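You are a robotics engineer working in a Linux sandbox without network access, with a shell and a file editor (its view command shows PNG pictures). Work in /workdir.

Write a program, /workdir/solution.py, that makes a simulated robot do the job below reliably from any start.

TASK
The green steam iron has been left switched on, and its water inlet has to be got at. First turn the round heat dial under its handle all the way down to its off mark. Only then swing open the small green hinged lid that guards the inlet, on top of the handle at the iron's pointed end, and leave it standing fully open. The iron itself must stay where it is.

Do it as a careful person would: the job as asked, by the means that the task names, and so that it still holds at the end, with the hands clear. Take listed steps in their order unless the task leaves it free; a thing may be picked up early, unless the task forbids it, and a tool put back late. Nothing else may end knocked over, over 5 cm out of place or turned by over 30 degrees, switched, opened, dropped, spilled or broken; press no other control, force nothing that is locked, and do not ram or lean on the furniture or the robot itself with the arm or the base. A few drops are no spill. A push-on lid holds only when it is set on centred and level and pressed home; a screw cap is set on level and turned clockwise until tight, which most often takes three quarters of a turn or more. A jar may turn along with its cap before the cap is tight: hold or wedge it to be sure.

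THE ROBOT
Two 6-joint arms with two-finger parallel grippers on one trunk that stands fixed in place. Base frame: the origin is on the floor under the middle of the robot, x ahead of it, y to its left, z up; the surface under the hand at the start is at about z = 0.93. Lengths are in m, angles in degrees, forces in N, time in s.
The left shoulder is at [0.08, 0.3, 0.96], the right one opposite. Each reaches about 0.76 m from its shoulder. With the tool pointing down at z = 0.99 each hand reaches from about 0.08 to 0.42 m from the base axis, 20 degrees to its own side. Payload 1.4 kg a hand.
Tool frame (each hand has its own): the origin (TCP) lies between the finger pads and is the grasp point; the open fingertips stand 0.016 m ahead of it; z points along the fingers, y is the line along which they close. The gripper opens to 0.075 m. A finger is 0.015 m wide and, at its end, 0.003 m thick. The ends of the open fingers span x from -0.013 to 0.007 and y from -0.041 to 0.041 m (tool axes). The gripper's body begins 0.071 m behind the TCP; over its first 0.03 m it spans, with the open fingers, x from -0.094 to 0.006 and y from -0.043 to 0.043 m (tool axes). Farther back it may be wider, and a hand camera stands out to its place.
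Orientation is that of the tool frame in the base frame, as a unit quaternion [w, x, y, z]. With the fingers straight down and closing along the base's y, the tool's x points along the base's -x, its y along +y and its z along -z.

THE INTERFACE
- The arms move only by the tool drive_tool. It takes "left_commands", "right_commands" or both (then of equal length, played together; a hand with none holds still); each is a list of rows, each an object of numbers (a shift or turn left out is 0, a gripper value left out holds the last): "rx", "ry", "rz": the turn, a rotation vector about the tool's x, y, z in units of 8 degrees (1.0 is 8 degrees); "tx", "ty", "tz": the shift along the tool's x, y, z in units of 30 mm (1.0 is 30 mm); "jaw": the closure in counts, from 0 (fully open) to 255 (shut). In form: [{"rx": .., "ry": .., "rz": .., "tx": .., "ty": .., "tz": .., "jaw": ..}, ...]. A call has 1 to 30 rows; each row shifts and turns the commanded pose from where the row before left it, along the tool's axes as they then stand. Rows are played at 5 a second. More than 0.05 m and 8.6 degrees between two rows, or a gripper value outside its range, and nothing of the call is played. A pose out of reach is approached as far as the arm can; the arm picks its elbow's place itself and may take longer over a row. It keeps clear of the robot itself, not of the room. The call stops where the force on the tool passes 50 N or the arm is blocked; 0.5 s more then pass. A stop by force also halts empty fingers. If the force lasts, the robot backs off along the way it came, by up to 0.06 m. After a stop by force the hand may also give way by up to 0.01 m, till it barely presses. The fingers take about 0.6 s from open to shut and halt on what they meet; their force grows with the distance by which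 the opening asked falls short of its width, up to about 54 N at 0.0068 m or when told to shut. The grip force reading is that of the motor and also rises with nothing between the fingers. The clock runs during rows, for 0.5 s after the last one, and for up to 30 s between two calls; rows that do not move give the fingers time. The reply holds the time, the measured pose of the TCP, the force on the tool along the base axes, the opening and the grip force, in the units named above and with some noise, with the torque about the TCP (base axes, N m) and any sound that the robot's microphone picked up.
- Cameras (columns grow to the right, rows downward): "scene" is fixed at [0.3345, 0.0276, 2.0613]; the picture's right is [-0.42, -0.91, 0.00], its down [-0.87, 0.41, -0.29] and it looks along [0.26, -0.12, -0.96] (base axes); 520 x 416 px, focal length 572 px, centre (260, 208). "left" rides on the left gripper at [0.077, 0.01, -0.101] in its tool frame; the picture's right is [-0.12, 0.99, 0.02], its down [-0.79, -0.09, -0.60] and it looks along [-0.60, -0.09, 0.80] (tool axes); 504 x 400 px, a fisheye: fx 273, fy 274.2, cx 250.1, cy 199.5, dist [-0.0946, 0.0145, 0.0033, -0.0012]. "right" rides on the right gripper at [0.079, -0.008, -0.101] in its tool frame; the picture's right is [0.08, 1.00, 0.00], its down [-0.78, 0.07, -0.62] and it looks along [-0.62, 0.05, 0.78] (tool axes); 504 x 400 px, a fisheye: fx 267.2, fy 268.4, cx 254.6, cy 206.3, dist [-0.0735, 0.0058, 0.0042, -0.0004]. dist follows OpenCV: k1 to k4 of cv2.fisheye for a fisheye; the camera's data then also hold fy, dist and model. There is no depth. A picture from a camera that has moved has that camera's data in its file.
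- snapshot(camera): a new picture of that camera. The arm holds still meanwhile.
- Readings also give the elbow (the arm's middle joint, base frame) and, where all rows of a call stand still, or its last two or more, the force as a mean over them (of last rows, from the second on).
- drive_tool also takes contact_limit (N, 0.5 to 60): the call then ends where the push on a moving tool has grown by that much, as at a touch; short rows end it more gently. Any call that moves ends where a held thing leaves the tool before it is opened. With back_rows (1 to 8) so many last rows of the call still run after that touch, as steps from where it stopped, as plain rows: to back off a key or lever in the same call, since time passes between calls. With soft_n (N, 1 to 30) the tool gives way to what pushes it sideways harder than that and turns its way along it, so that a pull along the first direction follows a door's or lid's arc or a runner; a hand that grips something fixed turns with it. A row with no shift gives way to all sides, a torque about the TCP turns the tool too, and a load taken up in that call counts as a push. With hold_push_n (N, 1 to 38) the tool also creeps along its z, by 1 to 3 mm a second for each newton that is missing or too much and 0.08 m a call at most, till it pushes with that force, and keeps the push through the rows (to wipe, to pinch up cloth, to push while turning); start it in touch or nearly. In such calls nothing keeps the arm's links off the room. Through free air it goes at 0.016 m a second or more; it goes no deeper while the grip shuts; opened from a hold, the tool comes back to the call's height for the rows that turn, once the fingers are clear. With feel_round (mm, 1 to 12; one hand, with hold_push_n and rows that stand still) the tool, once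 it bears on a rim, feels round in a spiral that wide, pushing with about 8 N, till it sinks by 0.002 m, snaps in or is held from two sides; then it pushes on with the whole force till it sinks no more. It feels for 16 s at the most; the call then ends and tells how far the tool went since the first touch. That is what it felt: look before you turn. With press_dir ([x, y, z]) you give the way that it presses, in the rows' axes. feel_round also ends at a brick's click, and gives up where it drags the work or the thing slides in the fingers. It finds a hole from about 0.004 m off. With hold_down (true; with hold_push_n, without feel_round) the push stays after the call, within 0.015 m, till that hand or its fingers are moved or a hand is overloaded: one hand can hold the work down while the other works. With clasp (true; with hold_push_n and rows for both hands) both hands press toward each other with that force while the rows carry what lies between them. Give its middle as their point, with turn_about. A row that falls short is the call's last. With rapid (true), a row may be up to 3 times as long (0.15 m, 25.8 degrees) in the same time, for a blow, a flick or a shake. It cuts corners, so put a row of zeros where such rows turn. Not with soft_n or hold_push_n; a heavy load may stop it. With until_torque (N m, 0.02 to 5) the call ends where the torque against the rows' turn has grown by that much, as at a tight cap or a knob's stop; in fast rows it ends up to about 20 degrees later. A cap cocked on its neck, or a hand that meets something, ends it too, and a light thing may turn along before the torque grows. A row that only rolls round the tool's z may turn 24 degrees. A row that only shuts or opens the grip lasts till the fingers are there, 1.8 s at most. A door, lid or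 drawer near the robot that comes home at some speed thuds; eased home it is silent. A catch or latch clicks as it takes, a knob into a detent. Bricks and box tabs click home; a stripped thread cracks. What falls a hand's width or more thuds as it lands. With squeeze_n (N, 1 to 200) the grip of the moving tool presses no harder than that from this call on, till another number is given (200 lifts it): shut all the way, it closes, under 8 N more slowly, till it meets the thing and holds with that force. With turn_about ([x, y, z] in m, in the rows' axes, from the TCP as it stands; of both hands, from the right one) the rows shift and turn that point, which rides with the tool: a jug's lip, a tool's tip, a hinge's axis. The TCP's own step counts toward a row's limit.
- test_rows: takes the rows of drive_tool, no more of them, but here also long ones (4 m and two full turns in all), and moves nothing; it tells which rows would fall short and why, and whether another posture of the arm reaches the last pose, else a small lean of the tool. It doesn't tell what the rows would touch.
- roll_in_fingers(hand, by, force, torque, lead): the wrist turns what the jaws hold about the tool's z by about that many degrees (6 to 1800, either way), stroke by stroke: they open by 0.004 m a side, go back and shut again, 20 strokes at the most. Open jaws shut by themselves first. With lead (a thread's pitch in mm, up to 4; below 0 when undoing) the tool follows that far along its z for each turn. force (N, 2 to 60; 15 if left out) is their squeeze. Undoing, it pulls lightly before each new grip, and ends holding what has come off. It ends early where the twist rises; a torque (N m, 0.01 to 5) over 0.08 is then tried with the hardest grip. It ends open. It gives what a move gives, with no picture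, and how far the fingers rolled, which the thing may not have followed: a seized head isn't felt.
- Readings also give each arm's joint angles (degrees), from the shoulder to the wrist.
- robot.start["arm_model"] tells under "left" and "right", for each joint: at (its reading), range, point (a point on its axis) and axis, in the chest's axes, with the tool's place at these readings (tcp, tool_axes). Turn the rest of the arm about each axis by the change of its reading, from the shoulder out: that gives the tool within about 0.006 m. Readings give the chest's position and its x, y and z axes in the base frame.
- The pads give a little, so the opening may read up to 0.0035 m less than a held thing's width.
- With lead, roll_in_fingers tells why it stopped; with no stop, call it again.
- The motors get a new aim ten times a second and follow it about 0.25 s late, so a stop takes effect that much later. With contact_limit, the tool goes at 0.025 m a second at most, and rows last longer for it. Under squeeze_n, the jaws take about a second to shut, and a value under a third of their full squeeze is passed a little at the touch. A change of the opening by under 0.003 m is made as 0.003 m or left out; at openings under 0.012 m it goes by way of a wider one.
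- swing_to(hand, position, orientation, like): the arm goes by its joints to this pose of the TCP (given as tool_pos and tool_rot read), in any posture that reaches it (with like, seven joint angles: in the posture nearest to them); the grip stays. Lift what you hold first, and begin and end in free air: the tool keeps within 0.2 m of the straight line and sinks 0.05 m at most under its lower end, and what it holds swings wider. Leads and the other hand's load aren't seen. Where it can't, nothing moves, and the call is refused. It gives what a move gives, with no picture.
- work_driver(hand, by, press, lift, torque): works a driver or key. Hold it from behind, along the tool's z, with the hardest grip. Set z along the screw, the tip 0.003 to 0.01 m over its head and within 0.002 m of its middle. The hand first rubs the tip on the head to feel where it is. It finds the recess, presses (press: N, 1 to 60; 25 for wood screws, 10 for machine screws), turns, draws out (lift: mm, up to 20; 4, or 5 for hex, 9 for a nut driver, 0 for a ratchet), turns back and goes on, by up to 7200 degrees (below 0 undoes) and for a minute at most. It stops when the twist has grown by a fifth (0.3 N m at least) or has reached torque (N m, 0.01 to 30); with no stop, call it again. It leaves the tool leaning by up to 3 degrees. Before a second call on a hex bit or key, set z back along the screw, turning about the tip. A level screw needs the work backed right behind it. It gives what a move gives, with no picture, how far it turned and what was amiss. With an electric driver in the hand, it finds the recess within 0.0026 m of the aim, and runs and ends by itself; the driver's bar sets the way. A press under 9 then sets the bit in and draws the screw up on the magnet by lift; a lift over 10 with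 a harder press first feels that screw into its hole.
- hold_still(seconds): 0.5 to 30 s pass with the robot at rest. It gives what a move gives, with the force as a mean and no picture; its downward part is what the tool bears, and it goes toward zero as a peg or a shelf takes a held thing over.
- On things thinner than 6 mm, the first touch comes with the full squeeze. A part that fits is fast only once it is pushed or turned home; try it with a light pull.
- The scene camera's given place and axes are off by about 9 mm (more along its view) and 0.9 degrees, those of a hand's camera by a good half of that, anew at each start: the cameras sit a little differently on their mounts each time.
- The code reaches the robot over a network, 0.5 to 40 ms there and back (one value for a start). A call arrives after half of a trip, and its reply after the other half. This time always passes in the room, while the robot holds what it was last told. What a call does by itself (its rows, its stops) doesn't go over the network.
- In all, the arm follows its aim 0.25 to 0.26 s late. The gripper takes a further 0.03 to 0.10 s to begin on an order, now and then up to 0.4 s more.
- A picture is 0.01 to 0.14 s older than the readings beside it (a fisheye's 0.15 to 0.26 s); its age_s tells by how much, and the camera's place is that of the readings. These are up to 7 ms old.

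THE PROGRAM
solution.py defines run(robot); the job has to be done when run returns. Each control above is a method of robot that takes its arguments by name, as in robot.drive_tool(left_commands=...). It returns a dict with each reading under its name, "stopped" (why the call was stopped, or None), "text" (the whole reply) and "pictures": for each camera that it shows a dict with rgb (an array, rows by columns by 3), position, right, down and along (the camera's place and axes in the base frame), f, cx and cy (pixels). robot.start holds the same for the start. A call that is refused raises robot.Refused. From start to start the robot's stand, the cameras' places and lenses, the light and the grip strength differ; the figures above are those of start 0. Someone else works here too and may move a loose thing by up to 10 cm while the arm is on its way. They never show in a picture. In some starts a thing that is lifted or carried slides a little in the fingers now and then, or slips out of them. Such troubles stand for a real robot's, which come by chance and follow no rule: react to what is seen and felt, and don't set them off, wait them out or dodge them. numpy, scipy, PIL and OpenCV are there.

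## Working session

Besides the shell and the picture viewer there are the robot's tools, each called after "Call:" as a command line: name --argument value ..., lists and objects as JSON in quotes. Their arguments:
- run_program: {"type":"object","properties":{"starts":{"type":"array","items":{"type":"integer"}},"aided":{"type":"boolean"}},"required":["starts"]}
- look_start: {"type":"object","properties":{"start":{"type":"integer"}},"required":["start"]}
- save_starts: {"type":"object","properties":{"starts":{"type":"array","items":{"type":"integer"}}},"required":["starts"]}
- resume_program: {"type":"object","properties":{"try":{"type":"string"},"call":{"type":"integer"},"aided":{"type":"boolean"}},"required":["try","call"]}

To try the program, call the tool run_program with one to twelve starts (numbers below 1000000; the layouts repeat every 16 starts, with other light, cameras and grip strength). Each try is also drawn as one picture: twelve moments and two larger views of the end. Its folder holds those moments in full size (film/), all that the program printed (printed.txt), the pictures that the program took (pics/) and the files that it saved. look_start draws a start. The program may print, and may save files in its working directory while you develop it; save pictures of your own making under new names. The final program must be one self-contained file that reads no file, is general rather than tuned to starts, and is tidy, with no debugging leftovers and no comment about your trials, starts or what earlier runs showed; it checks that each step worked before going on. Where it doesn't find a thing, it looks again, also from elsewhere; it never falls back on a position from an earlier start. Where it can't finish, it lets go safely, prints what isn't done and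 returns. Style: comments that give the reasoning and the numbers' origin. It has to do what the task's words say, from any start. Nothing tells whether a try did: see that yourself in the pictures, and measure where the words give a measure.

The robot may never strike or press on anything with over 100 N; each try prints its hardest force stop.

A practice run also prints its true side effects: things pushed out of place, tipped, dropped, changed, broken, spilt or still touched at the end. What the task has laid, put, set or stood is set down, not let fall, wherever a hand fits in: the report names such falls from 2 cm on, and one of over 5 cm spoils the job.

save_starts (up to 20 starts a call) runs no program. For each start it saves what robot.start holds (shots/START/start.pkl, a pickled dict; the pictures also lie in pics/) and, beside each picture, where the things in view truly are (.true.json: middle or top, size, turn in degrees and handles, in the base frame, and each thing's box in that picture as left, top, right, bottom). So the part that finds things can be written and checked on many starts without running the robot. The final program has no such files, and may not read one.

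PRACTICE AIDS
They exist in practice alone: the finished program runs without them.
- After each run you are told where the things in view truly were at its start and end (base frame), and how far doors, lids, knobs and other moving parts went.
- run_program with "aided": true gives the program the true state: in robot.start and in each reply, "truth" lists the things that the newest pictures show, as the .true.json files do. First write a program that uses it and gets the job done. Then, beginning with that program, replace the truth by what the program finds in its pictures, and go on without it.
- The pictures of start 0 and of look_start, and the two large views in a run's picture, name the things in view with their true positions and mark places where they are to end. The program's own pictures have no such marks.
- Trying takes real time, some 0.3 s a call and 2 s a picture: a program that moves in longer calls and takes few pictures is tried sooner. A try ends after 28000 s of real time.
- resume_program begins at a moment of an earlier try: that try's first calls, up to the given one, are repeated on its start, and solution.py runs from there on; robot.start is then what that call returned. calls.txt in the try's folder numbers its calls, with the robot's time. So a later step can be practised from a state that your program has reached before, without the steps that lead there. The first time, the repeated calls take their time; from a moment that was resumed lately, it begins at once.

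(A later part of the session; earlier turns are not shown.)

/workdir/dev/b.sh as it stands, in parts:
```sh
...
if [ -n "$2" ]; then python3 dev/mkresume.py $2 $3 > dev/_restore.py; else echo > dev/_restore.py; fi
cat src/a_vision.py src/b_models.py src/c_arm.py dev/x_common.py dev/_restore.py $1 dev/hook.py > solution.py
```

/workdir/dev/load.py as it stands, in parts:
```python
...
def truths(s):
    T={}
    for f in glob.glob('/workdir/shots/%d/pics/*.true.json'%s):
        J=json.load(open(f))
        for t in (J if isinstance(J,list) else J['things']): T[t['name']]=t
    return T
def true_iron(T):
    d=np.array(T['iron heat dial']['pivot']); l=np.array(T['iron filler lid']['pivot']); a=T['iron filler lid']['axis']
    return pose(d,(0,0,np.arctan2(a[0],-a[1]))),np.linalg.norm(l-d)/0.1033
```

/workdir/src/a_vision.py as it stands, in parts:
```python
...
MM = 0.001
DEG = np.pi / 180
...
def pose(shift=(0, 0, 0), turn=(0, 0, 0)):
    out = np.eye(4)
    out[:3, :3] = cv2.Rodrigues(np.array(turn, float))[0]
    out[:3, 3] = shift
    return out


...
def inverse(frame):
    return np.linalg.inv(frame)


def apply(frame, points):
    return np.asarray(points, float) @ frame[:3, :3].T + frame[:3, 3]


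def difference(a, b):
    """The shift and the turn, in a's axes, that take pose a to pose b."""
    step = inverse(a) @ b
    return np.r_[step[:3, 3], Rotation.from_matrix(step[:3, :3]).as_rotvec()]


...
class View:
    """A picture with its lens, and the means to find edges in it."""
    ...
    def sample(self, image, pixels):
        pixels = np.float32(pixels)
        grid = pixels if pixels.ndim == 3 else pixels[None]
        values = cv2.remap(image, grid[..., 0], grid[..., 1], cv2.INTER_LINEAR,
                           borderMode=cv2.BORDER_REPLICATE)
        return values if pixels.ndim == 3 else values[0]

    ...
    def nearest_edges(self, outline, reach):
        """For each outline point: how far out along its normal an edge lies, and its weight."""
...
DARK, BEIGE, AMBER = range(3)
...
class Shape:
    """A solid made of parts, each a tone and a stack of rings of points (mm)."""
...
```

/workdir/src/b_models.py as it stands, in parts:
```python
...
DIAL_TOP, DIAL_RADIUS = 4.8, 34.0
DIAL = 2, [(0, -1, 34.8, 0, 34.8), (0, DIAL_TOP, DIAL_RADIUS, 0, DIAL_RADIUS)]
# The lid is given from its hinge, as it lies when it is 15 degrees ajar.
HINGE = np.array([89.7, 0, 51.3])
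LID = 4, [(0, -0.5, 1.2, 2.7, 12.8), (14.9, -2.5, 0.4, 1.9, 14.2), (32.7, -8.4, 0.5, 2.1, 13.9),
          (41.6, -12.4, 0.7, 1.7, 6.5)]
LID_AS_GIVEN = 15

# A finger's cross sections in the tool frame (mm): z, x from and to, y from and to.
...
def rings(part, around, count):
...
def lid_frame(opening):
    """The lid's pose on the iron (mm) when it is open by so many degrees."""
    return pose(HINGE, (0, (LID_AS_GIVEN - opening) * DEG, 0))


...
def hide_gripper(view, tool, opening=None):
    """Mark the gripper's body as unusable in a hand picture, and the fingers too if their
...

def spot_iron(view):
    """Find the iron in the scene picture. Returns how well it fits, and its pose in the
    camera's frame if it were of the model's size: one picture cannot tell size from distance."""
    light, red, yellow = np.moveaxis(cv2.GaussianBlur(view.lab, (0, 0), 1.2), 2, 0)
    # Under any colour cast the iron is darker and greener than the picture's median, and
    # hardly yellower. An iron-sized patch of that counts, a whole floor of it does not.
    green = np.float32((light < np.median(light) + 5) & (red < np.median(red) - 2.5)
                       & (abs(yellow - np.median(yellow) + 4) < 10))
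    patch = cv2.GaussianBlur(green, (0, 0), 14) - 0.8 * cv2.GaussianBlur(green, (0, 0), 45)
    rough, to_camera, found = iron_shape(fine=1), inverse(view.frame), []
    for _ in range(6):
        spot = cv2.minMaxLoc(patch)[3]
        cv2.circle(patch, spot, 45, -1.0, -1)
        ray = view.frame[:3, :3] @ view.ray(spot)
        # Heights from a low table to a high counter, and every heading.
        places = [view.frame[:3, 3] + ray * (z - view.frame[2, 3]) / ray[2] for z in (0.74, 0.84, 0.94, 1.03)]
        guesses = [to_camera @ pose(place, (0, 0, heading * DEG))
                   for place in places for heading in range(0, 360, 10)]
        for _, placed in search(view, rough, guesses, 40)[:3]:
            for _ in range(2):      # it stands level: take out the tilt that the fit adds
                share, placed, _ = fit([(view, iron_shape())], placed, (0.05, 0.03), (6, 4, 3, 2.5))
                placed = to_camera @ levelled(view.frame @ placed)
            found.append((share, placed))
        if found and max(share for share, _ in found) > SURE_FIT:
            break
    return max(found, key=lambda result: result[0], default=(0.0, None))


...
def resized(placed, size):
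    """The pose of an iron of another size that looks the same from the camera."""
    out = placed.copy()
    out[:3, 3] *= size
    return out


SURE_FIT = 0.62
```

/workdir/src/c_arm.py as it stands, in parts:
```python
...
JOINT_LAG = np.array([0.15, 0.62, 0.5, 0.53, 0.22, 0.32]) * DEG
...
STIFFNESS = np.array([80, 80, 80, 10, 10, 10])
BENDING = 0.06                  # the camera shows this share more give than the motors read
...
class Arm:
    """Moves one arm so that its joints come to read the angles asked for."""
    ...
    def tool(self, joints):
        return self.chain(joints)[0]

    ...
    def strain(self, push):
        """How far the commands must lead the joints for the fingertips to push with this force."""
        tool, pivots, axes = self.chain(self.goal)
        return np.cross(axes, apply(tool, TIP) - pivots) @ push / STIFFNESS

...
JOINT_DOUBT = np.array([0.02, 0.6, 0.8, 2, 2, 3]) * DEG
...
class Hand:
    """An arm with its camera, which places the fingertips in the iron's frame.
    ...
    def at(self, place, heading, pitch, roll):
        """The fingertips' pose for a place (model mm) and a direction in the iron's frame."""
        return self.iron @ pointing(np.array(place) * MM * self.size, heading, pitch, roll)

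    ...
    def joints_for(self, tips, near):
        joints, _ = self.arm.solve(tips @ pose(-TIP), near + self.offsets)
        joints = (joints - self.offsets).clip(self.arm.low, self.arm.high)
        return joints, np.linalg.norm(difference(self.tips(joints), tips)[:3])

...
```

Call:
resume_program --try "008_start12" --call 78 --aided true

```text
start 12: the program ran to its end; ended at 137 s after 45 calls; force stops 0; side effects: none; picture: runs/009_start12/film.png
truly, at the start (base frame, m): iron heat dial middle [0.66, 0.024, 0.904], turned to 90.0 degrees (shut 0.0, open 270.0); iron filler lid middle [0.661, -0.076, 0.946], turned to 15.0 degrees (shut 0.0, open 85.0); mobile phone middle [0.452, 0.593, 0.849], turned -31.0 degrees; steam iron middle [0.66, 0.007, 0.905], turned -90.0 degrees; iron spray button middle [0.661, -0.039, 0.957], slid to -0.0 (shut 0.0, open 0.004); iron steam button middle [0.661, -0.012, 0.962], slid to -0.0 (shut 0.0, open 0.004); flap pocket middle [0.812, -0.327, 0.849], its own corners [[0.712, -0.164, 0.846], [0.622, -0.304, 0.846], [0.874, -0.481, 0.848], [0.978, -0.319, 0.849]], 100% lying open; iron cord middle [0.828, 0.341, 0.858]; lining piece middle [0.821, 0.415, 0.846], its own corners [[0.667, 0.522, 0.846], [0.688, 0.294, 0.845], [0.964, 0.317, 0.848], [0.945, 0.54, 0.845]], 96% lying open
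truly, at the end (base frame, m): iron heat dial middle [0.661, 0.023, 0.904], turned to 0.0 degrees (shut 0.0, open 270.0); iron filler lid middle [0.661, -0.069, 0.966], turned to 85.0 degrees (shut 0.0, open 85.0); iron spray button middle [0.661, -0.039, 0.957], slid to -0.0 (shut 0.0, open 0.004); iron steam button middle [0.661, -0.012, 0.962], slid to -0.0 (shut 0.0, open 0.004); steam iron middle [0.661, 0.007, 0.905], turned -89.0 degrees; flap pocket middle [0.812, -0.327, 0.849], its own corners [[0.712, -0.164, 0.846], [0.622, -0.304, 0.846], [0.874, -0.481, 0.848], [0.978, -0.319, 0.849]], 100% lying open
truly, parts that move: iron heat dial turns from 0 (shut) to 270 (open) degrees: 90 at the start, -0 to 90 on the way, 0 at the end; iron filler lid turns from 0 (shut) to 85 (open) degrees: 15 at the start, 14.8 to 85 on the way, 85 at the end; iron spray button slides from 0 (shut) to 4 (open) mm: -0 at the start, -0 to -0 on the way, -0 at the end; iron steam button slides from 0 (shut) to 4 (open) mm: -0 at the start, -0 to -0 on the way, -0 at the end; handwheel turns from 0 (shut) to 360 (open) degrees: 0 at the start, 0 to 0 on the way, 0 at the end
.5] 0.1
f 1.1 goal 20 read 24 33.2 eye 24 32.9 [125.8  -1.9  64.5] F [ 5.3  5.3 -1.3] 0.1 72.3 [0.661, 0.007, 0.905] -90.0
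  [s12 c101 0.60] [122.7  -1.1  64.6] step [0.  0.1 0.3] -0.1
f 0.8 goal 34 read 26 30.1 eye 26 29.9 [122.7  -1.2  64.3] F [ 4.5  3.9 -1.8] 0.1 76.1 [0.661, 0.007, 0.905] -90.0
  [s13 c103 0.63] [120.6  -0.5  69. ] step [-0.  -0.1 -0. ] 0.2
f 1.5 goal 36 read 35 30.5 eye 35 30.5 [120.6  -0.5  68.9] F [ 6.2  4.9 -1.4] 0.0 85.0 [0.661, 0.007, 0.905] -89.0
  [s14 c105 0.63] [119.7  -1.9  69.4] step [-0.2  0.4 -0.2] -0.1
f 1.6 goal 45 read 36 29.7 eye 36 30.0 [119.9  -1.7  69. ] F [ 6.2  5.9 -2.5] 0.0 85.0 [0.661, 0.007, 0.905] -89.0
  [s15 c107 0.65] [119.8  -2.   69.3] step [-0.5  0.   0.2] 0.1
f 2.4 goal 46 read 37 29.7 eye 36 30.0 [119.8  -1.9  69.1] F [ 8.   5.2 -2.5] 0.0 85.0 [0.661, 0.007, 0.905] -89.0
  [s16 c109 0.64] [119.8  -2.1  69.3] step [-0.4 -0.5 -0.3] 0.1
f 3.2 goal 46 read 36 29.4 eye 36 30.0 [119.9  -2.   69. ] F [ 5.5  2.5 -3.5] 0.0 85.0 [0.661, 0.007, 0.905] -89.0
  [s17 c111 0.65] [119.5  -2.3  69.3] step [-0.1  0.1 -0.3] 0.2
f 4.0 goal 46 read 36 29.5 eye 37 29.8 [119.7  -2.1  69.1] F [ 2.8 -0.7 -3.7] 0.0 85.0 [0.661, 0.007, 0.905] -89.0
  [s18 c113 0.67] [119.8  -2.2  69. ] step [-0.2 -0.4 -0.6] 0.0
f 4.0 goal 47 read 35 29.4 eye 36 29.9 [119.9  -2.1  68.8] F [-0.6 -5.3 -3.1] 0.0 85.0 [0.661, 0.007, 0.905] -89.0
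relax at [124.9  -3.4  68.8] goal [122.9  -2.1  68.8] F [-6.  -5.9  0.2] dq [ 0.1 -0.1 -0.2  0.8 -0.4  0.1] 0.0 85.0 [0.661, 0.007, 0.905] -89.0
off at [138.7  -1.8  69.1] goal [139.9  -2.1  65.8] F [-6.1 -5.7  0.3] dq [-0.1 -0.4  0.2  0.  -0.  -0.1] 0.0 85.0 [0.661, 0.007, 0.905] -89.0
  [s19 c116 0.64] [133.7   1.8  68.7] step [ 4.4 -1.5  0.3] -0.8
out at [139.  -49.6  66.1] goal [140. -50.  70.] F [ 2.5  3.5 -0.4] dq [-0.1  0.2  0.3 -0.5 -0.1  0.1] 0.0 85.0 [0.661, 0.007, 0.905] -89.0
  [s20 c118 0.83] [138.4 -48.2  65.7] step [ 0.9 -0.5  0.5] 0.0
out at [119.3 -89.1  66.7] goal [120. -90.  70.] F [ 5.5  4.  -1.1] dq [-0.1  0.2 -0.2  0.6 -0.2 -0.1] 0.0 85.0 [0.661, 0.007, 0.905] -89.0
  [s21 c120 0.81] [118.9 -87.7  67.4] step [ 0.6 -0.8 -0.3] 0.3
out at [  99.4 -118.3  106.1] goal [ 100. -120.  110.] F [ 3.   3.4 -2.1] dq [-0.2  0.4  0.2 -0.5 -0.3 -0.5] 0.0 85.0 [0.661, 0.007, 0.905] -89.0
  [s22 c122 0.78] [  98.9 -117.9  106.9] step [ 1.  -0.  -0.5] -0.0
wait at [  98.3 -118.3  106.6] goal [  98.9 -119.9  110.6] F [ 3.3  3.9 -1.6] dq [-0.2  0.4  0.2 -0.5 -0.3 -0.5] 0.0 85.0 [0.661, 0.007, 0.905] -89.0
```

```bash
cd /workdir && head -36 $(ls -d runs/* | tail -1)/printed.txt | cut -c1-200
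```

```text
  [s1 c79 0.80] [155.5  -3.9  38.2] step [-4.1  2.   0.5] 0.6
in at [146.   -4.1  20.8] goal [146.  -3.  28.] F [ 6.3  6.8 -2. ] dq [ 0.   0.3  0.3 -0.  -0.1 -0.3] 0.1 14.8 [0.661, 0.007, 0.905] -90.0
  [s2 c81 0.76] [145.2  -5.3  20. ] step [0.6 0.  0.5] 0.4
in at [138.9  -4.3  22.2] goal [138.   -3.   29.5] F [ 5.3  5.2 -2. ] dq [ 0.1  0.5 -0.   0.3  0.  -0.3] 0.1 14.8 [0.661, 0.007, 0.905] -90.0
  [s3 c83 0.68] [138.9  -4.3  22. ] step [ 0.  -0.3 -0.2] 0.1
in at [132.6  -3.1  28.7] goal [132.  -3.  35.] F [ 5.6  5.5 -0.9] dq [ 0.   0.6 -0.5  0.7 -0.  -0.2] 0.1 14.8 [0.661, 0.007, 0.905] -90.0
  [s4 c85 0.68] [132.9  -3.2  28.4] step [-0.2  0.  -0.2] 0.0
  [s5 c87 0.63] [128.7  -4.2  31.8] step [-0.1  0.3 -0. ] 0.0
f 0.0 goal -21 read -30 38.1 eye -30 38.3 [128.8  -3.9  32.2] F [ 5.8  5.1 -0.9] 0.1 14.9 [0.661, 0.007, 0.905] -90.0
  [s6 c89 0.68] [129.2  -3.6  34.5] step [-0.2  0.1 -0.5] -0.0
f 0.8 goal -20 read -27 37.5 eye -26 37.5 [129.3  -3.4  34.7] F [-0.5 -1.6 -1.8] 0.1 19.1 [0.661, 0.007, 0.905] -90.0
  [s7 c91 0.60] [130.8  -2.4  42.3] step [-0.1  0.   0.3] 0.0
f 1.4 goal -16 read -14 36.1 eye -14 36.3 [130.9  -2.1  42.3] F [ 0.9  0.3 -2.7] 0.1 33.0 [0.661, 0.007, 0.905] -90.0
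  [s8 c93 0.61] [132.1   1.6  56.2] step [-0.4 -0.1  0.9] -1.0
f 1.2 goal -4 read 7 36.2 eye 6 36.4 [131.9   1.4  55.4] F [ 2.2  1.5 -2.4] 0.1 56.8 [0.661, 0.007, 0.905] -90.0
  [s9 c95 0.55] [128.8  -2.3  52.4] f 0.2 goal 16 read 1 32.8 eye 1 32.8 [128.5  -2.2  51.9] F [ 3.1  2.3 -1.2] 0.1 57.8 [0.661, 0.007, 0.905] -90.0
  [s10 c97 0.61] [128.7  -0.5  57.9] step [-0.4 -0.3 -0.3] 0.0
f 1.0 goal 11 read 8 33.0 eye 10 33.4 [128.6  -0.6  56.9] F [-1.6 -1.8 -0.5] 0.1 60.5 [0.661, 0.007, 0.905] -90.0
  [s11 c99 0.62] [125.8  -1.9  65. ] step [0.1 0.7 0.5] 0.1
f 1.1 goal 20 read 24 33.2 eye 24 32.9 [125.8  -1.9  64.5] F [ 5.3  5.3 -1.3] 0.1 72.3 [0.661, 0.007, 0.905] -90.0
  [s12 c101 0.60] [122.7  -1.1  64.6] step [0.  0.1 0.3] -0.1
f 0.8 goal 34 read 26 30.1 eye 26 29.9 [122.7  -1.2  64.3] F [ 4.5  3.9 -1.8] 0.1 76.1 [0.661, 0.007, 0.905] -90.0
  [s13 c103 0.63] [120.6  -0.5  69. ] step [-0.  -0.1 -0. ] 0.2
f 1.5 goal 36 read 35 30.5 eye 35 30.5 [120.6  -0.5  68.9] F [ 6.2  4.9 -1.4] 0.0 85.0 [0.661, 0.007, 0.905] -89.0
  [s14 c105 0.63] [119.7  -1.9  69.4] step [-0.2  0.4 -0.2] -0.1
f 1.6 goal 45 read 36 29.7 eye 36 30.0 [119.9  -1.7  69. ] F [ 6.2  5.9 -2.5] 0.0 85.0 [0.661, 0.007, 0.905] -89.0
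  [s15 c107 0.65] [119.8  -2.   69.3] step [-0.5  0.   0.2] 0.1
f 2.4 goal 46 read 37 29.7 eye 36 30.0 [119.8  -1.9  69.1] F [ 8.   5.2 -2.5] 0.0 85.0 [0.661, 0.007, 0.905] -89.0
  [s16 c109 0.64] [119.8  -2.1  69.3] step [-0.4 -0.5 -0.3] 0.1
f 3.2 goal 46 read 36 29.4 eye 36 30.0 [119.9  -2.   69. ] F [ 5.5  2.5 -3.5] 0.0 85.0 [0.661, 0.007, 0.905] -89.0
  [s17 c111 0.65] [119.5  -2.3  69.3] step [-0.1  0.1 -0.3] 0.2
f 4.0 goal 46 read 36 29.5 eye 37 29.8 [119.7  -2.1  69.1] F [ 2.8 -0.7 -3.7] 0.0 85.0 [0.661, 0.007, 0.905] -89.0
  [s18 c113 0.67] [119.8  -2.2  69. ] step [-0.2 -0.4 -0.6] 0.0
f 4.0 goal 47 read 35 29.4 eye 36 29.9 [119.9  -2.1  68.8] F [-0.6 -5.3 -3.1] 0.0 85.0 [0.661, 0.007, 0.905] -89.0
relax at [124.9  -3.4  68.8] goal [122.9  -2.1  68.8] F [-6.  -5.9  0.2] dq [ 0.1 -0.1 -0.2  0.8 -0.4  0.1] 0.0 85.0 [0.661, 0.007, 0.905] -89.0
off at [138.7  -1.8  69.1] goal [139.9  -2.1  65.8] F [-6.1 -5.7  0.3] dq [-0.1 -0.4  0.2  0.  -0.  -0.1] 0.0 85.0 [0.661, 0.007, 0.905] -89.0
```

```bash
cd /workdir && cat > dev/lag.py <<'E'
exec(open('dev/load.py').read())
class R: pass
for r in sys.argv[1:]:
    L=pickle.load(open('runs/%s/log.pkl'%r,'rb'))
    for side in ('left','right'):
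        S=[o for a,k,o in L['log'] if a=='sight' and o['side']==side and o['share']>.66]
        if len(S)<6: continue
        F=[s for s in S if np.linalg.norm(s['push'])==0]
        e=np.array([(s['goal']+s['lead']-s['joints'])/DEG for s in F]); sg=np.array([s['lead']/JOINT_LAG for s in F])
        print(r,side,len(F),'lag+',np.array([np.median(e[sg[:,j]>.5,j]) if (sg[:,j]>.5).any() else np.nan for j in range(6)]),'lag-',np.array([np.median(e[sg[:,j]<-.5,j]) if (sg[:,j]<-.5).any() else np.nan for j in range(6)]))
        rb=R(); rb.start=L['start']; arm=Arm(rb,side)
        c0=None; U=[]
        for s in S:
            T={t['name']:t for t in s['truth'] or []}
            if 'iron heat dial' in T:
                c=np.array(T['iron heat dial']['pivot']); c0=c if c0 is None else c0
                if np.linalg.norm(c-c0)>.0015: continue
            arm.goal=s['goal']; s['strain']=arm.strain(s['push']); U.append(s)
        def res(x,use):
            out=[]
            for s in U:
                load=s['strain']*STIFFNESS; d=np.clip(s['lead']/JOINT_LAG+load/(JOINT_LAG*STIFFNESS),-1,1)
                q=s['joints']+x[:6]-(BENDING+use*x[13:19])*s['strain']-use*x[19:25]*d
                ex=resized(inverse(arm.tool(q)@s['mount'])@U[3]['iron']@pose(x[6:9],x[9:12]),1/(U[3]['size']+x[12]))
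                dd=difference(inverse(s['placed'])@pose((0,0,.15)),inverse(ex)@pose((0,0,.15))); out.append(np.r_[dd[:3]/MM,dd[3:]/DEG/.4])
            return np.array(out)
        pr=np.r_[JOINT_DOUBT,[.1]*3,[.02]*3,.05,[.04]*6,[.3*DEG]*6]
        for use in (0,1):
            x=least_squares(lambda x:np.r_[res(x,use).ravel(),x/pr],np.zeros(25),loss='soft_l1',x_scale=pr).x
            print('   rms',res(x,use).std(0),'size %.3f'%(U[3]['size']+x[12]),*(['bend',BENDING+x[13:19],'play',x[19:25]/DEG] if use else []))
E
python3 dev/lag.py 008_start12 008_start4 008_start7
```

```text
008_start12 left 10 lag+ [0.21 0.75 0.28 0.45 0.22 0.38] lag- [-0.16 -0.73 -0.49 -0.34 -0.28 -0.33]
   rms [1.04 1.26 0.87 0.57 0.73 0.57] size 0.904
   rms [0.76 0.47 0.64 0.38 0.47 0.62] size 0.898 bend [ 0.07  0.1   0.07 -0.02  0.06  0.05] play [0.15 0.01 0.04 0.08 0.07 0.07]
008_start4 left 10 lag+ [ 0.07  0.99 -0.03  0.75  0.33  0.4 ] lag- [-0.21 -0.54 -1.09 -0.21 -0.13 -0.32]
   rms [1.07 1.26 0.8  0.96 1.05 0.95] size 0.878
   rms [0.53 0.49 0.55 0.94 0.62 0.85] size 0.880 bend [ 0.07  0.04  0.06 -0.    0.07  0.05] play [ 0.15 -0.03 -0.01 -0.03  0.1  -0.1 ]
008_start7 right 10 lag+ [ 0.34  0.57  0.43 -0.22  0.24  0.11] lag- [-0.03 -0.5  -0.6  -0.82 -0.44 -0.33]
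   rms [0.53 0.82 1.09 0.68 0.57 0.52] size 0.993
   rms [0.5  0.42 0.5  0.41 0.54 0.4 ] size 0.997 bend [0.07 0.03 0.08 0.07 0.07 0.06] play [ 0.1   0.02 -0.04 -0.08  0.12 -0.05]
```

```bash
cd /workdir && cat > dev/reach2.py <<'E'
exec(open('dev/load.py').read())
class R: pass
for s in range(16):
    r=R(); r.start=pickle.load(open('shots/%d/start.pkl'%s,'rb')); I,sc=true_iron(truths(s)); line='%2d'%s
    for name,p,pitches,H in (('dial',(-23,10,7),(24,20),{'left':(88,80,68),'right':(88,95,102)}),('lid',(128,1,55),(15,8),{'left':(75,65,52),'right':(72,80,90)})):
        for side in ('left','right'):
            h=Hand(Arm(r,side)); h.iron=I; h.size=sc; line+=' | %s %s'%(name,side[0])
            for pitch in pitches:
                line+=' '
                for hd in H[side]:
                    d=I[:3,3]-h.arm.pivots[0]
                    q,m=h.joints_for(h.at(p,hd,pitch,90),np.r_[-np.arctan2(d[1],d[0]),np.radians([40,90,-30,90,-90])])
                    line+=' %3d'%(q[2]/DEG if m<.0005 else -m/MM)
    print(line)
E
python3 dev/reach2.py
```

```text
 0 | dial l   38  51  60   47  58  66 | dial r   59  63  66   65  69  71 | lid l  -184 -15  -4  -17  24  41 | lid r  -105  93  96  -110  99 102
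 1 | dial l   73  79  83   77  82  86 | dial r   40  49  54   47  55  59 | lid l   63  70  73   68  74  77 | lid r   82  88  93   86  92  97
 2 | dial l  -37  27  46  -40  40  53 | dial r   46  50  51   53  57  58 | lid l  -183 -237 -112  -231 -143 -114 | lid r   78  82  84   84  88  89
 3 | dial l   45  57  66   52  62  71 | dial r   62  65  67   67  70  72 | lid l  -172 -29  36  -14  33  47 | lid r   89  93  95   95  98 100
 4 | dial l   79  86  92   82  88  95 | dial r   68  72  73   72  75  77 | lid l   61  70  77   65  74  80 | lid r   94  98 101   97 101 103
 5 | dial l   62  70  78   66  74  81 | dial r   37  42  44   44  49  50 | lid l   36  51  60   44  57  64 | lid r   75  79  82   78  83  85
 6 | dial l  -37  41  56   33  50  62 | dial r   69  72  73   74  77  77 | lid l  -257 -75 -19  -202 -126 -33 | lid r   92  96  97   98 101 102
 7 | dial l  -941 -939 -937  -932 -930 -928 | dial r  -108 -110 -125  -111 -126 -145 | lid l  -914 -912 -911  -897 -896 -895 | lid r  -118 -140 -171  -163 -190 -224
 8 | dial l  -46  38  51   31  47  57 | dial r   60  64  66   65  69  71 | lid l  -223 -198 -49  -101 -96 -15 | lid r  -106  93  96  -111  98 101
 9 | dial l   50  59  66   55  63  70 | dial r  -15  33  38   32  41  45 | lid l   -7  41  49   33  48  54 | lid r   72  77  81   76  81  84
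10 | dial l  -45 -16  41  -10  33  48 | dial r   58  62  64   63  66  68 | lid l  -233 -86 -157  -200 -26 -18 | lid r  -106  91  93  -111  94  96
11 | dial l   48  58  67   56  64  72 | dial r  -28  20  28   28  37  41 | lid l  -160 -27  38  -42  39  50 | lid r   69  74  77   76  81  83
12 | dial l   71  79  86   75  82  89 | dial r   69  72  74   72  76  77 | lid l   49  61  69   55  66  73 | lid r   94  98 101   98 102 104
13 | dial l   38  52  64   47  59  69 | dial r   32  38  39   43  47  48 | lid l  -205 -38 -14  -179 -41  40 | lid r   71  75  76   78  81  83
14 | dial l   61  69  77   66  74  81 | dial r   50  55  57   57  61  63 | lid l   21  45  55   40  54  63 | lid r   83  87  90   89  93  95
15 | dial l   39  53  64   48  60  69 | dial r   41  46  47   50  54  55 | lid l  -211 -61 -34  -181 -47  39 | lid r   75  79  80   82  85  87
```

```bash
cd /workdir && python3 - <<'E'
s=open('src/b_models.py').read()
s=s.replace('''# The lid is given from its hinge''','''# Two radial ribs stand on the dial. At the off stop they point these ways (degrees
# anticlockwise from x); more heat turns them anticlockwise, by up to DIAL_RANGE.
RIBS_AT_OFF, DIAL_RANGE = np.array([30, 150]), 270
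RIB_FROM, RIB_TO, RIB_HALF_WIDTH, RIB_TOP = 21, 33, 2.8, 7.8
# The lid is given from its hinge''')
s=s.replace("LID_AS_GIVEN = 15\n","LID_AS_GIVEN, LID_RANGE = 15, 85\n")
s=s.replace('''

SURE_FIT = 0.62
''','''

def dial_scores(view, placed, settings):
    """For each setting of the dial: how much darker the picture is where the ribs' sides would
    be than just beside the ribs. Their tops look like the dial's face and tell nothing."""
    foot = np.array([(RIB_FROM, -RIB_HALF_WIDTH), (RIB_TO, -RIB_HALF_WIDTH),
                     (RIB_TO, RIB_HALF_WIDTH), (RIB_FROM, RIB_HALF_WIDTH)])
    rib = np.array([[(*(a + along * (b - a)), DIAL_TOP + up * (RIB_TOP - DIAL_TOP))
                     for along in np.linspace(0.1, 0.9, 6) for up in (0.3, 0.7)]
                    for a, b in zip(foot, np.roll(foot, -1, 0))])
    areas = np.cross(np.c_[np.roll(foot, -1, 0) - foot, np.zeros(4)], [0, 0, 1])
    lightness = np.log(view.colour[..., 0] + 10)    # ratios hold under any light

    def brightness(angle):
        turned = placed @ pose(turn=(0, 0, angle * DEG))
        facing = np.maximum(((inverse(turned)[:3, 3] - rib.mean(1) * MM) * areas).sum(1), 0)
        pixels = view.pixels(apply(turned, rib * MM))
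        if not view.sample(view.usable, pixels).all():
            return np.nan
        return view.sample(lightness, pixels).mean(1) @ facing / facing.sum()

    # 18 degrees to either side is clear of a rib. Both ribs should show, so neither counts past 0.3.
    left, middle, right = (np.vectorize(brightness)(settings[:, None] + RIBS_AT_OFF + side) for side in (-18, 0, 18))
    return np.nan_to_num(0.3 * np.tanh(((left + right) / 2 - middle) / 0.3)).mean(1)


def lid_scores(view, placed, openings):
    """For each opening of the lid: the share of its outline that lies on edges."""
    lid, scores = Shape([(DARK, rings(LID, 20, 20))]), []
    for opening in openings:
        outline = lid.outline(view, placed @ resized(lid_frame(opening), MM))
        if len(outline) < 10:
            scores.append(0)
            continue
        offset, weight = view.nearest_edges(outline, 3)
        scores.append(np.mean(weight * np.exp(-(offset / 1.5) ** 2)))
    return np.array(scores)
''')
s=s.replace('''def spot_iron(view):''','''SURE_FIT = 0.62


def spot_iron(view):''')
open('src/b_models.py','w').write(s)
E
cat >> dev/load.py <<'E'
def sights(r):
    L=pickle.load(open('/workdir/runs/%s/log.pkl'%r,'rb')); width=0
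    for a,k,o in L['log']:
        if a=='snapshot': pic=o
        if a=='sight':
            v=View(pic['pictures'][o['side']]); hide_gripper(v,inverse(o['mount']),0)
            T={t['name']:t for t in pic.get('truth') or []}
            yield k,v,o,[T[n]['now'] if n in T else np.nan for n in ('iron heat dial','iron filler lid')]
E
cat > dev/t_read.py <<'E'
exec(open('dev/load.py').read())
A=np.arange(-15,285,1.5); B=np.arange(-4,100,2.)
for r in sys.argv[1:]:
    for k,v,o,(d,l) in sights(r):
        if np.linalg.norm(o['push']): continue
        s=dial_scores(v,o['placed'],A); t=lid_scores(v,o['placed'],B); a=A[s.argmax()]; b=B[t.argmax()]
        print(r,k,np.round(inverse(o['placed'])[:3,3]/MM),'dial %.0f read %.0f %.2f next %.2f | lid %.0f read %.0f %.2f next %.2f'%(d,a,s.max(),s[abs(A-a)>15].max(),l,b,t.max(),t[abs(B-b)>10].max()))
E
time python3 dev/t_read.py 008_start12 008_start4 008_start7 009_start12
```

```text
008_start12 1 [ -95. -338.  130.] dial 90 read 88 0.26 next 0.14 | lid 15 read 14 0.68 next 0.57
008_start12 2 [ -24. -247.  132.] dial 90 read 88 0.29 next 0.13 | lid 15 read 16 0.78 next 0.40
008_start12 3 [-146. -261.  136.] dial 90 read 90 0.26 next 0.14 | lid 15 read 14 0.73 next 0.41
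008_start12 4 [-105. -164.  126.] dial 90 read 88 0.28 next 0.13 | lid 15 read 16 0.74 next 0.30
008_start12 5 [-104. -162.   83.] dial 90 read 90 0.28 next 0.16 | lid 15 read 16 0.53 next 0.16
008_start12 6 [-108. -128.   75.] dial 90 read 90 0.27 next 0.14 | lid 15 read 20 0.41 next 0.36
008_start12 32 [-128. -170.   93.] dial 0 read 2 0.29 next 0.14 | lid 15 read 16 0.58 next 0.23
008_start12 33 [ -86. -172.  117.] dial 0 read 0 0.29 next 0.16 | lid 15 read 14 0.70 next 0.40
008_start12 34 [   2. -151.   90.] dial 0 read -15 0.00 next 0.00 | lid 15 read 16 0.70 next 0.30
008_start12 35 [ 24. -93.  78.] dial 0 read -15 0.00 next 0.00 | lid 15 read 16 0.59 next 0.23
008_start4 1 [ -73. -332.  134.] dial 90 read 90 0.20 next 0.15 | lid 15 read 16 0.64 next 0.51
008_start4 2 [ -16. -244.  135.] dial 90 read 90 0.29 next 0.16 | lid 15 read 16 0.83 next 0.47
008_start4 3 [-141. -256.  142.] dial 90 read 90 0.28 next 0.17 | lid 15 read 16 0.77 next 0.42
008_start4 4 [ -94. -168.  122.] dial 90 read 88 0.29 next 0.18 | lid 15 read 16 0.70 next 0.36
008_start4 5 [ -91. -161.   81.] dial 90 read 90 0.29 next 0.15 | lid 15 read 16 0.54 next 0.27
008_start4 6 [ -96. -127.   73.] dial 90 read 88 0.29 next 0.14 | lid 15 read 18 0.28 next 0.17
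008_start4 22 [-116. -169.   93.] dial 43 read 39 0.18 next 0.11 | lid 15 read 16 0.59 next 0.24
008_start4 23 [ -73. -173.  114.] dial 43 read 42 0.29 next 0.16 | lid 15 read 16 0.72 next 0.37
008_start4 24 [  15. -154.   88.] dial 43 read -15 0.00 next 0.00 | lid 15 read 16 0.68 next 0.42
008_start4 25 [ 38. -93.  75.] dial 43 read -15 0.00 next 0.00 | lid 15 read 14 0.59 next 0.29
008_start7 1 [  21. -326.  243.] dial 90 read 88 0.26 next 0.14 | lid 15 read 14 0.78 next 0.53
008_start7 2 [   5. -283.  132.] dial 90 read 88 0.29 next 0.15 | lid 15 read 16 0.69 next 0.45
008_start7 3 [  -7. -289.  127.] dial 90 read 88 0.28 next 0.15 | lid 15 read 16 0.76 next 0.42
008_start7 4 [ -90. -237.  113.] dial 90 read 90 0.28 next 0.15 | lid 15 read -4 0.00 next 0.00
008_start7 5 [ -72. -186.   68.] dial 90 read 90 0.29 next 0.15 | lid 15 read 26 0.25 next 0.15
008_start7 6 [ -76. -151.   59.] dial 90 read 90 0.28 next 0.15 | lid 15 read -4 0.00 next 0.00
008_start7 33 [-101. -197.   85.] dial 0 read 118 0.16 next 0.15 | lid 15 read -4 0.00 next 0.00
008_start7 34 [ -51. -195.  100.] dial 0 read 0 0.29 next 0.17 | lid 15 read 58 0.54 next 0.20
008_start7 35 [  29. -172.   74.] dial 0 read 2 0.15 next 0.15 | lid 15 read 16 0.75 next 0.38
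008_start7 36 [  48. -114.   58.] dial 0 read -15 0.00 next 0.00 | lid 15 read 16 0.61 next 0.28
009_start12 1 [ 24. -93.  78.] dial 0 read -15 0.00 next 0.00 | lid 15 read 16 0.62 next 0.24
009_start12 2 [ 15. -94.  64.] dial 0 read -15 0.00 next 0.00 | lid 15 read 14 0.64 next 0.17
009_start12 3 [  9. -93.  67.] dial 0 read -15 0.00 next 0.00 | lid 15 read 14 0.70 next 0.16
009_start12 4 [  3. -93.  73.] dial 0 read -15 0.00 next 0.00 | lid 15 read 14 0.58 next 0.23
009_start12 5 [ -1. -93.  77.] dial 0 read 184 0.05 next 0.03 | lid 15 read 16 0.53 next 0.26
009_start12 19 [  5. -91. 110.] dial 0 read 184 0.06 next 0.05 | lid 85 read 84 0.71 next 0.27
009_start12 20 [   8. -138.  108.] dial 0 read -15 0.00 next 0.00 | lid 85 read 86 0.73 next 0.28
009_start12 21 [ -11. -177.  112.] dial 0 read -15 0.00 next 0.00 | lid 85 read 86 0.73 next 0.34
009_start12 22 [ -31. -208.  150.] dial 0 read 160 0.04 next 0.04 | lid 85 read 84 0.71 next 0.46
real	0m6.410s
user	0m6.104s
sys	0m0.369s
```

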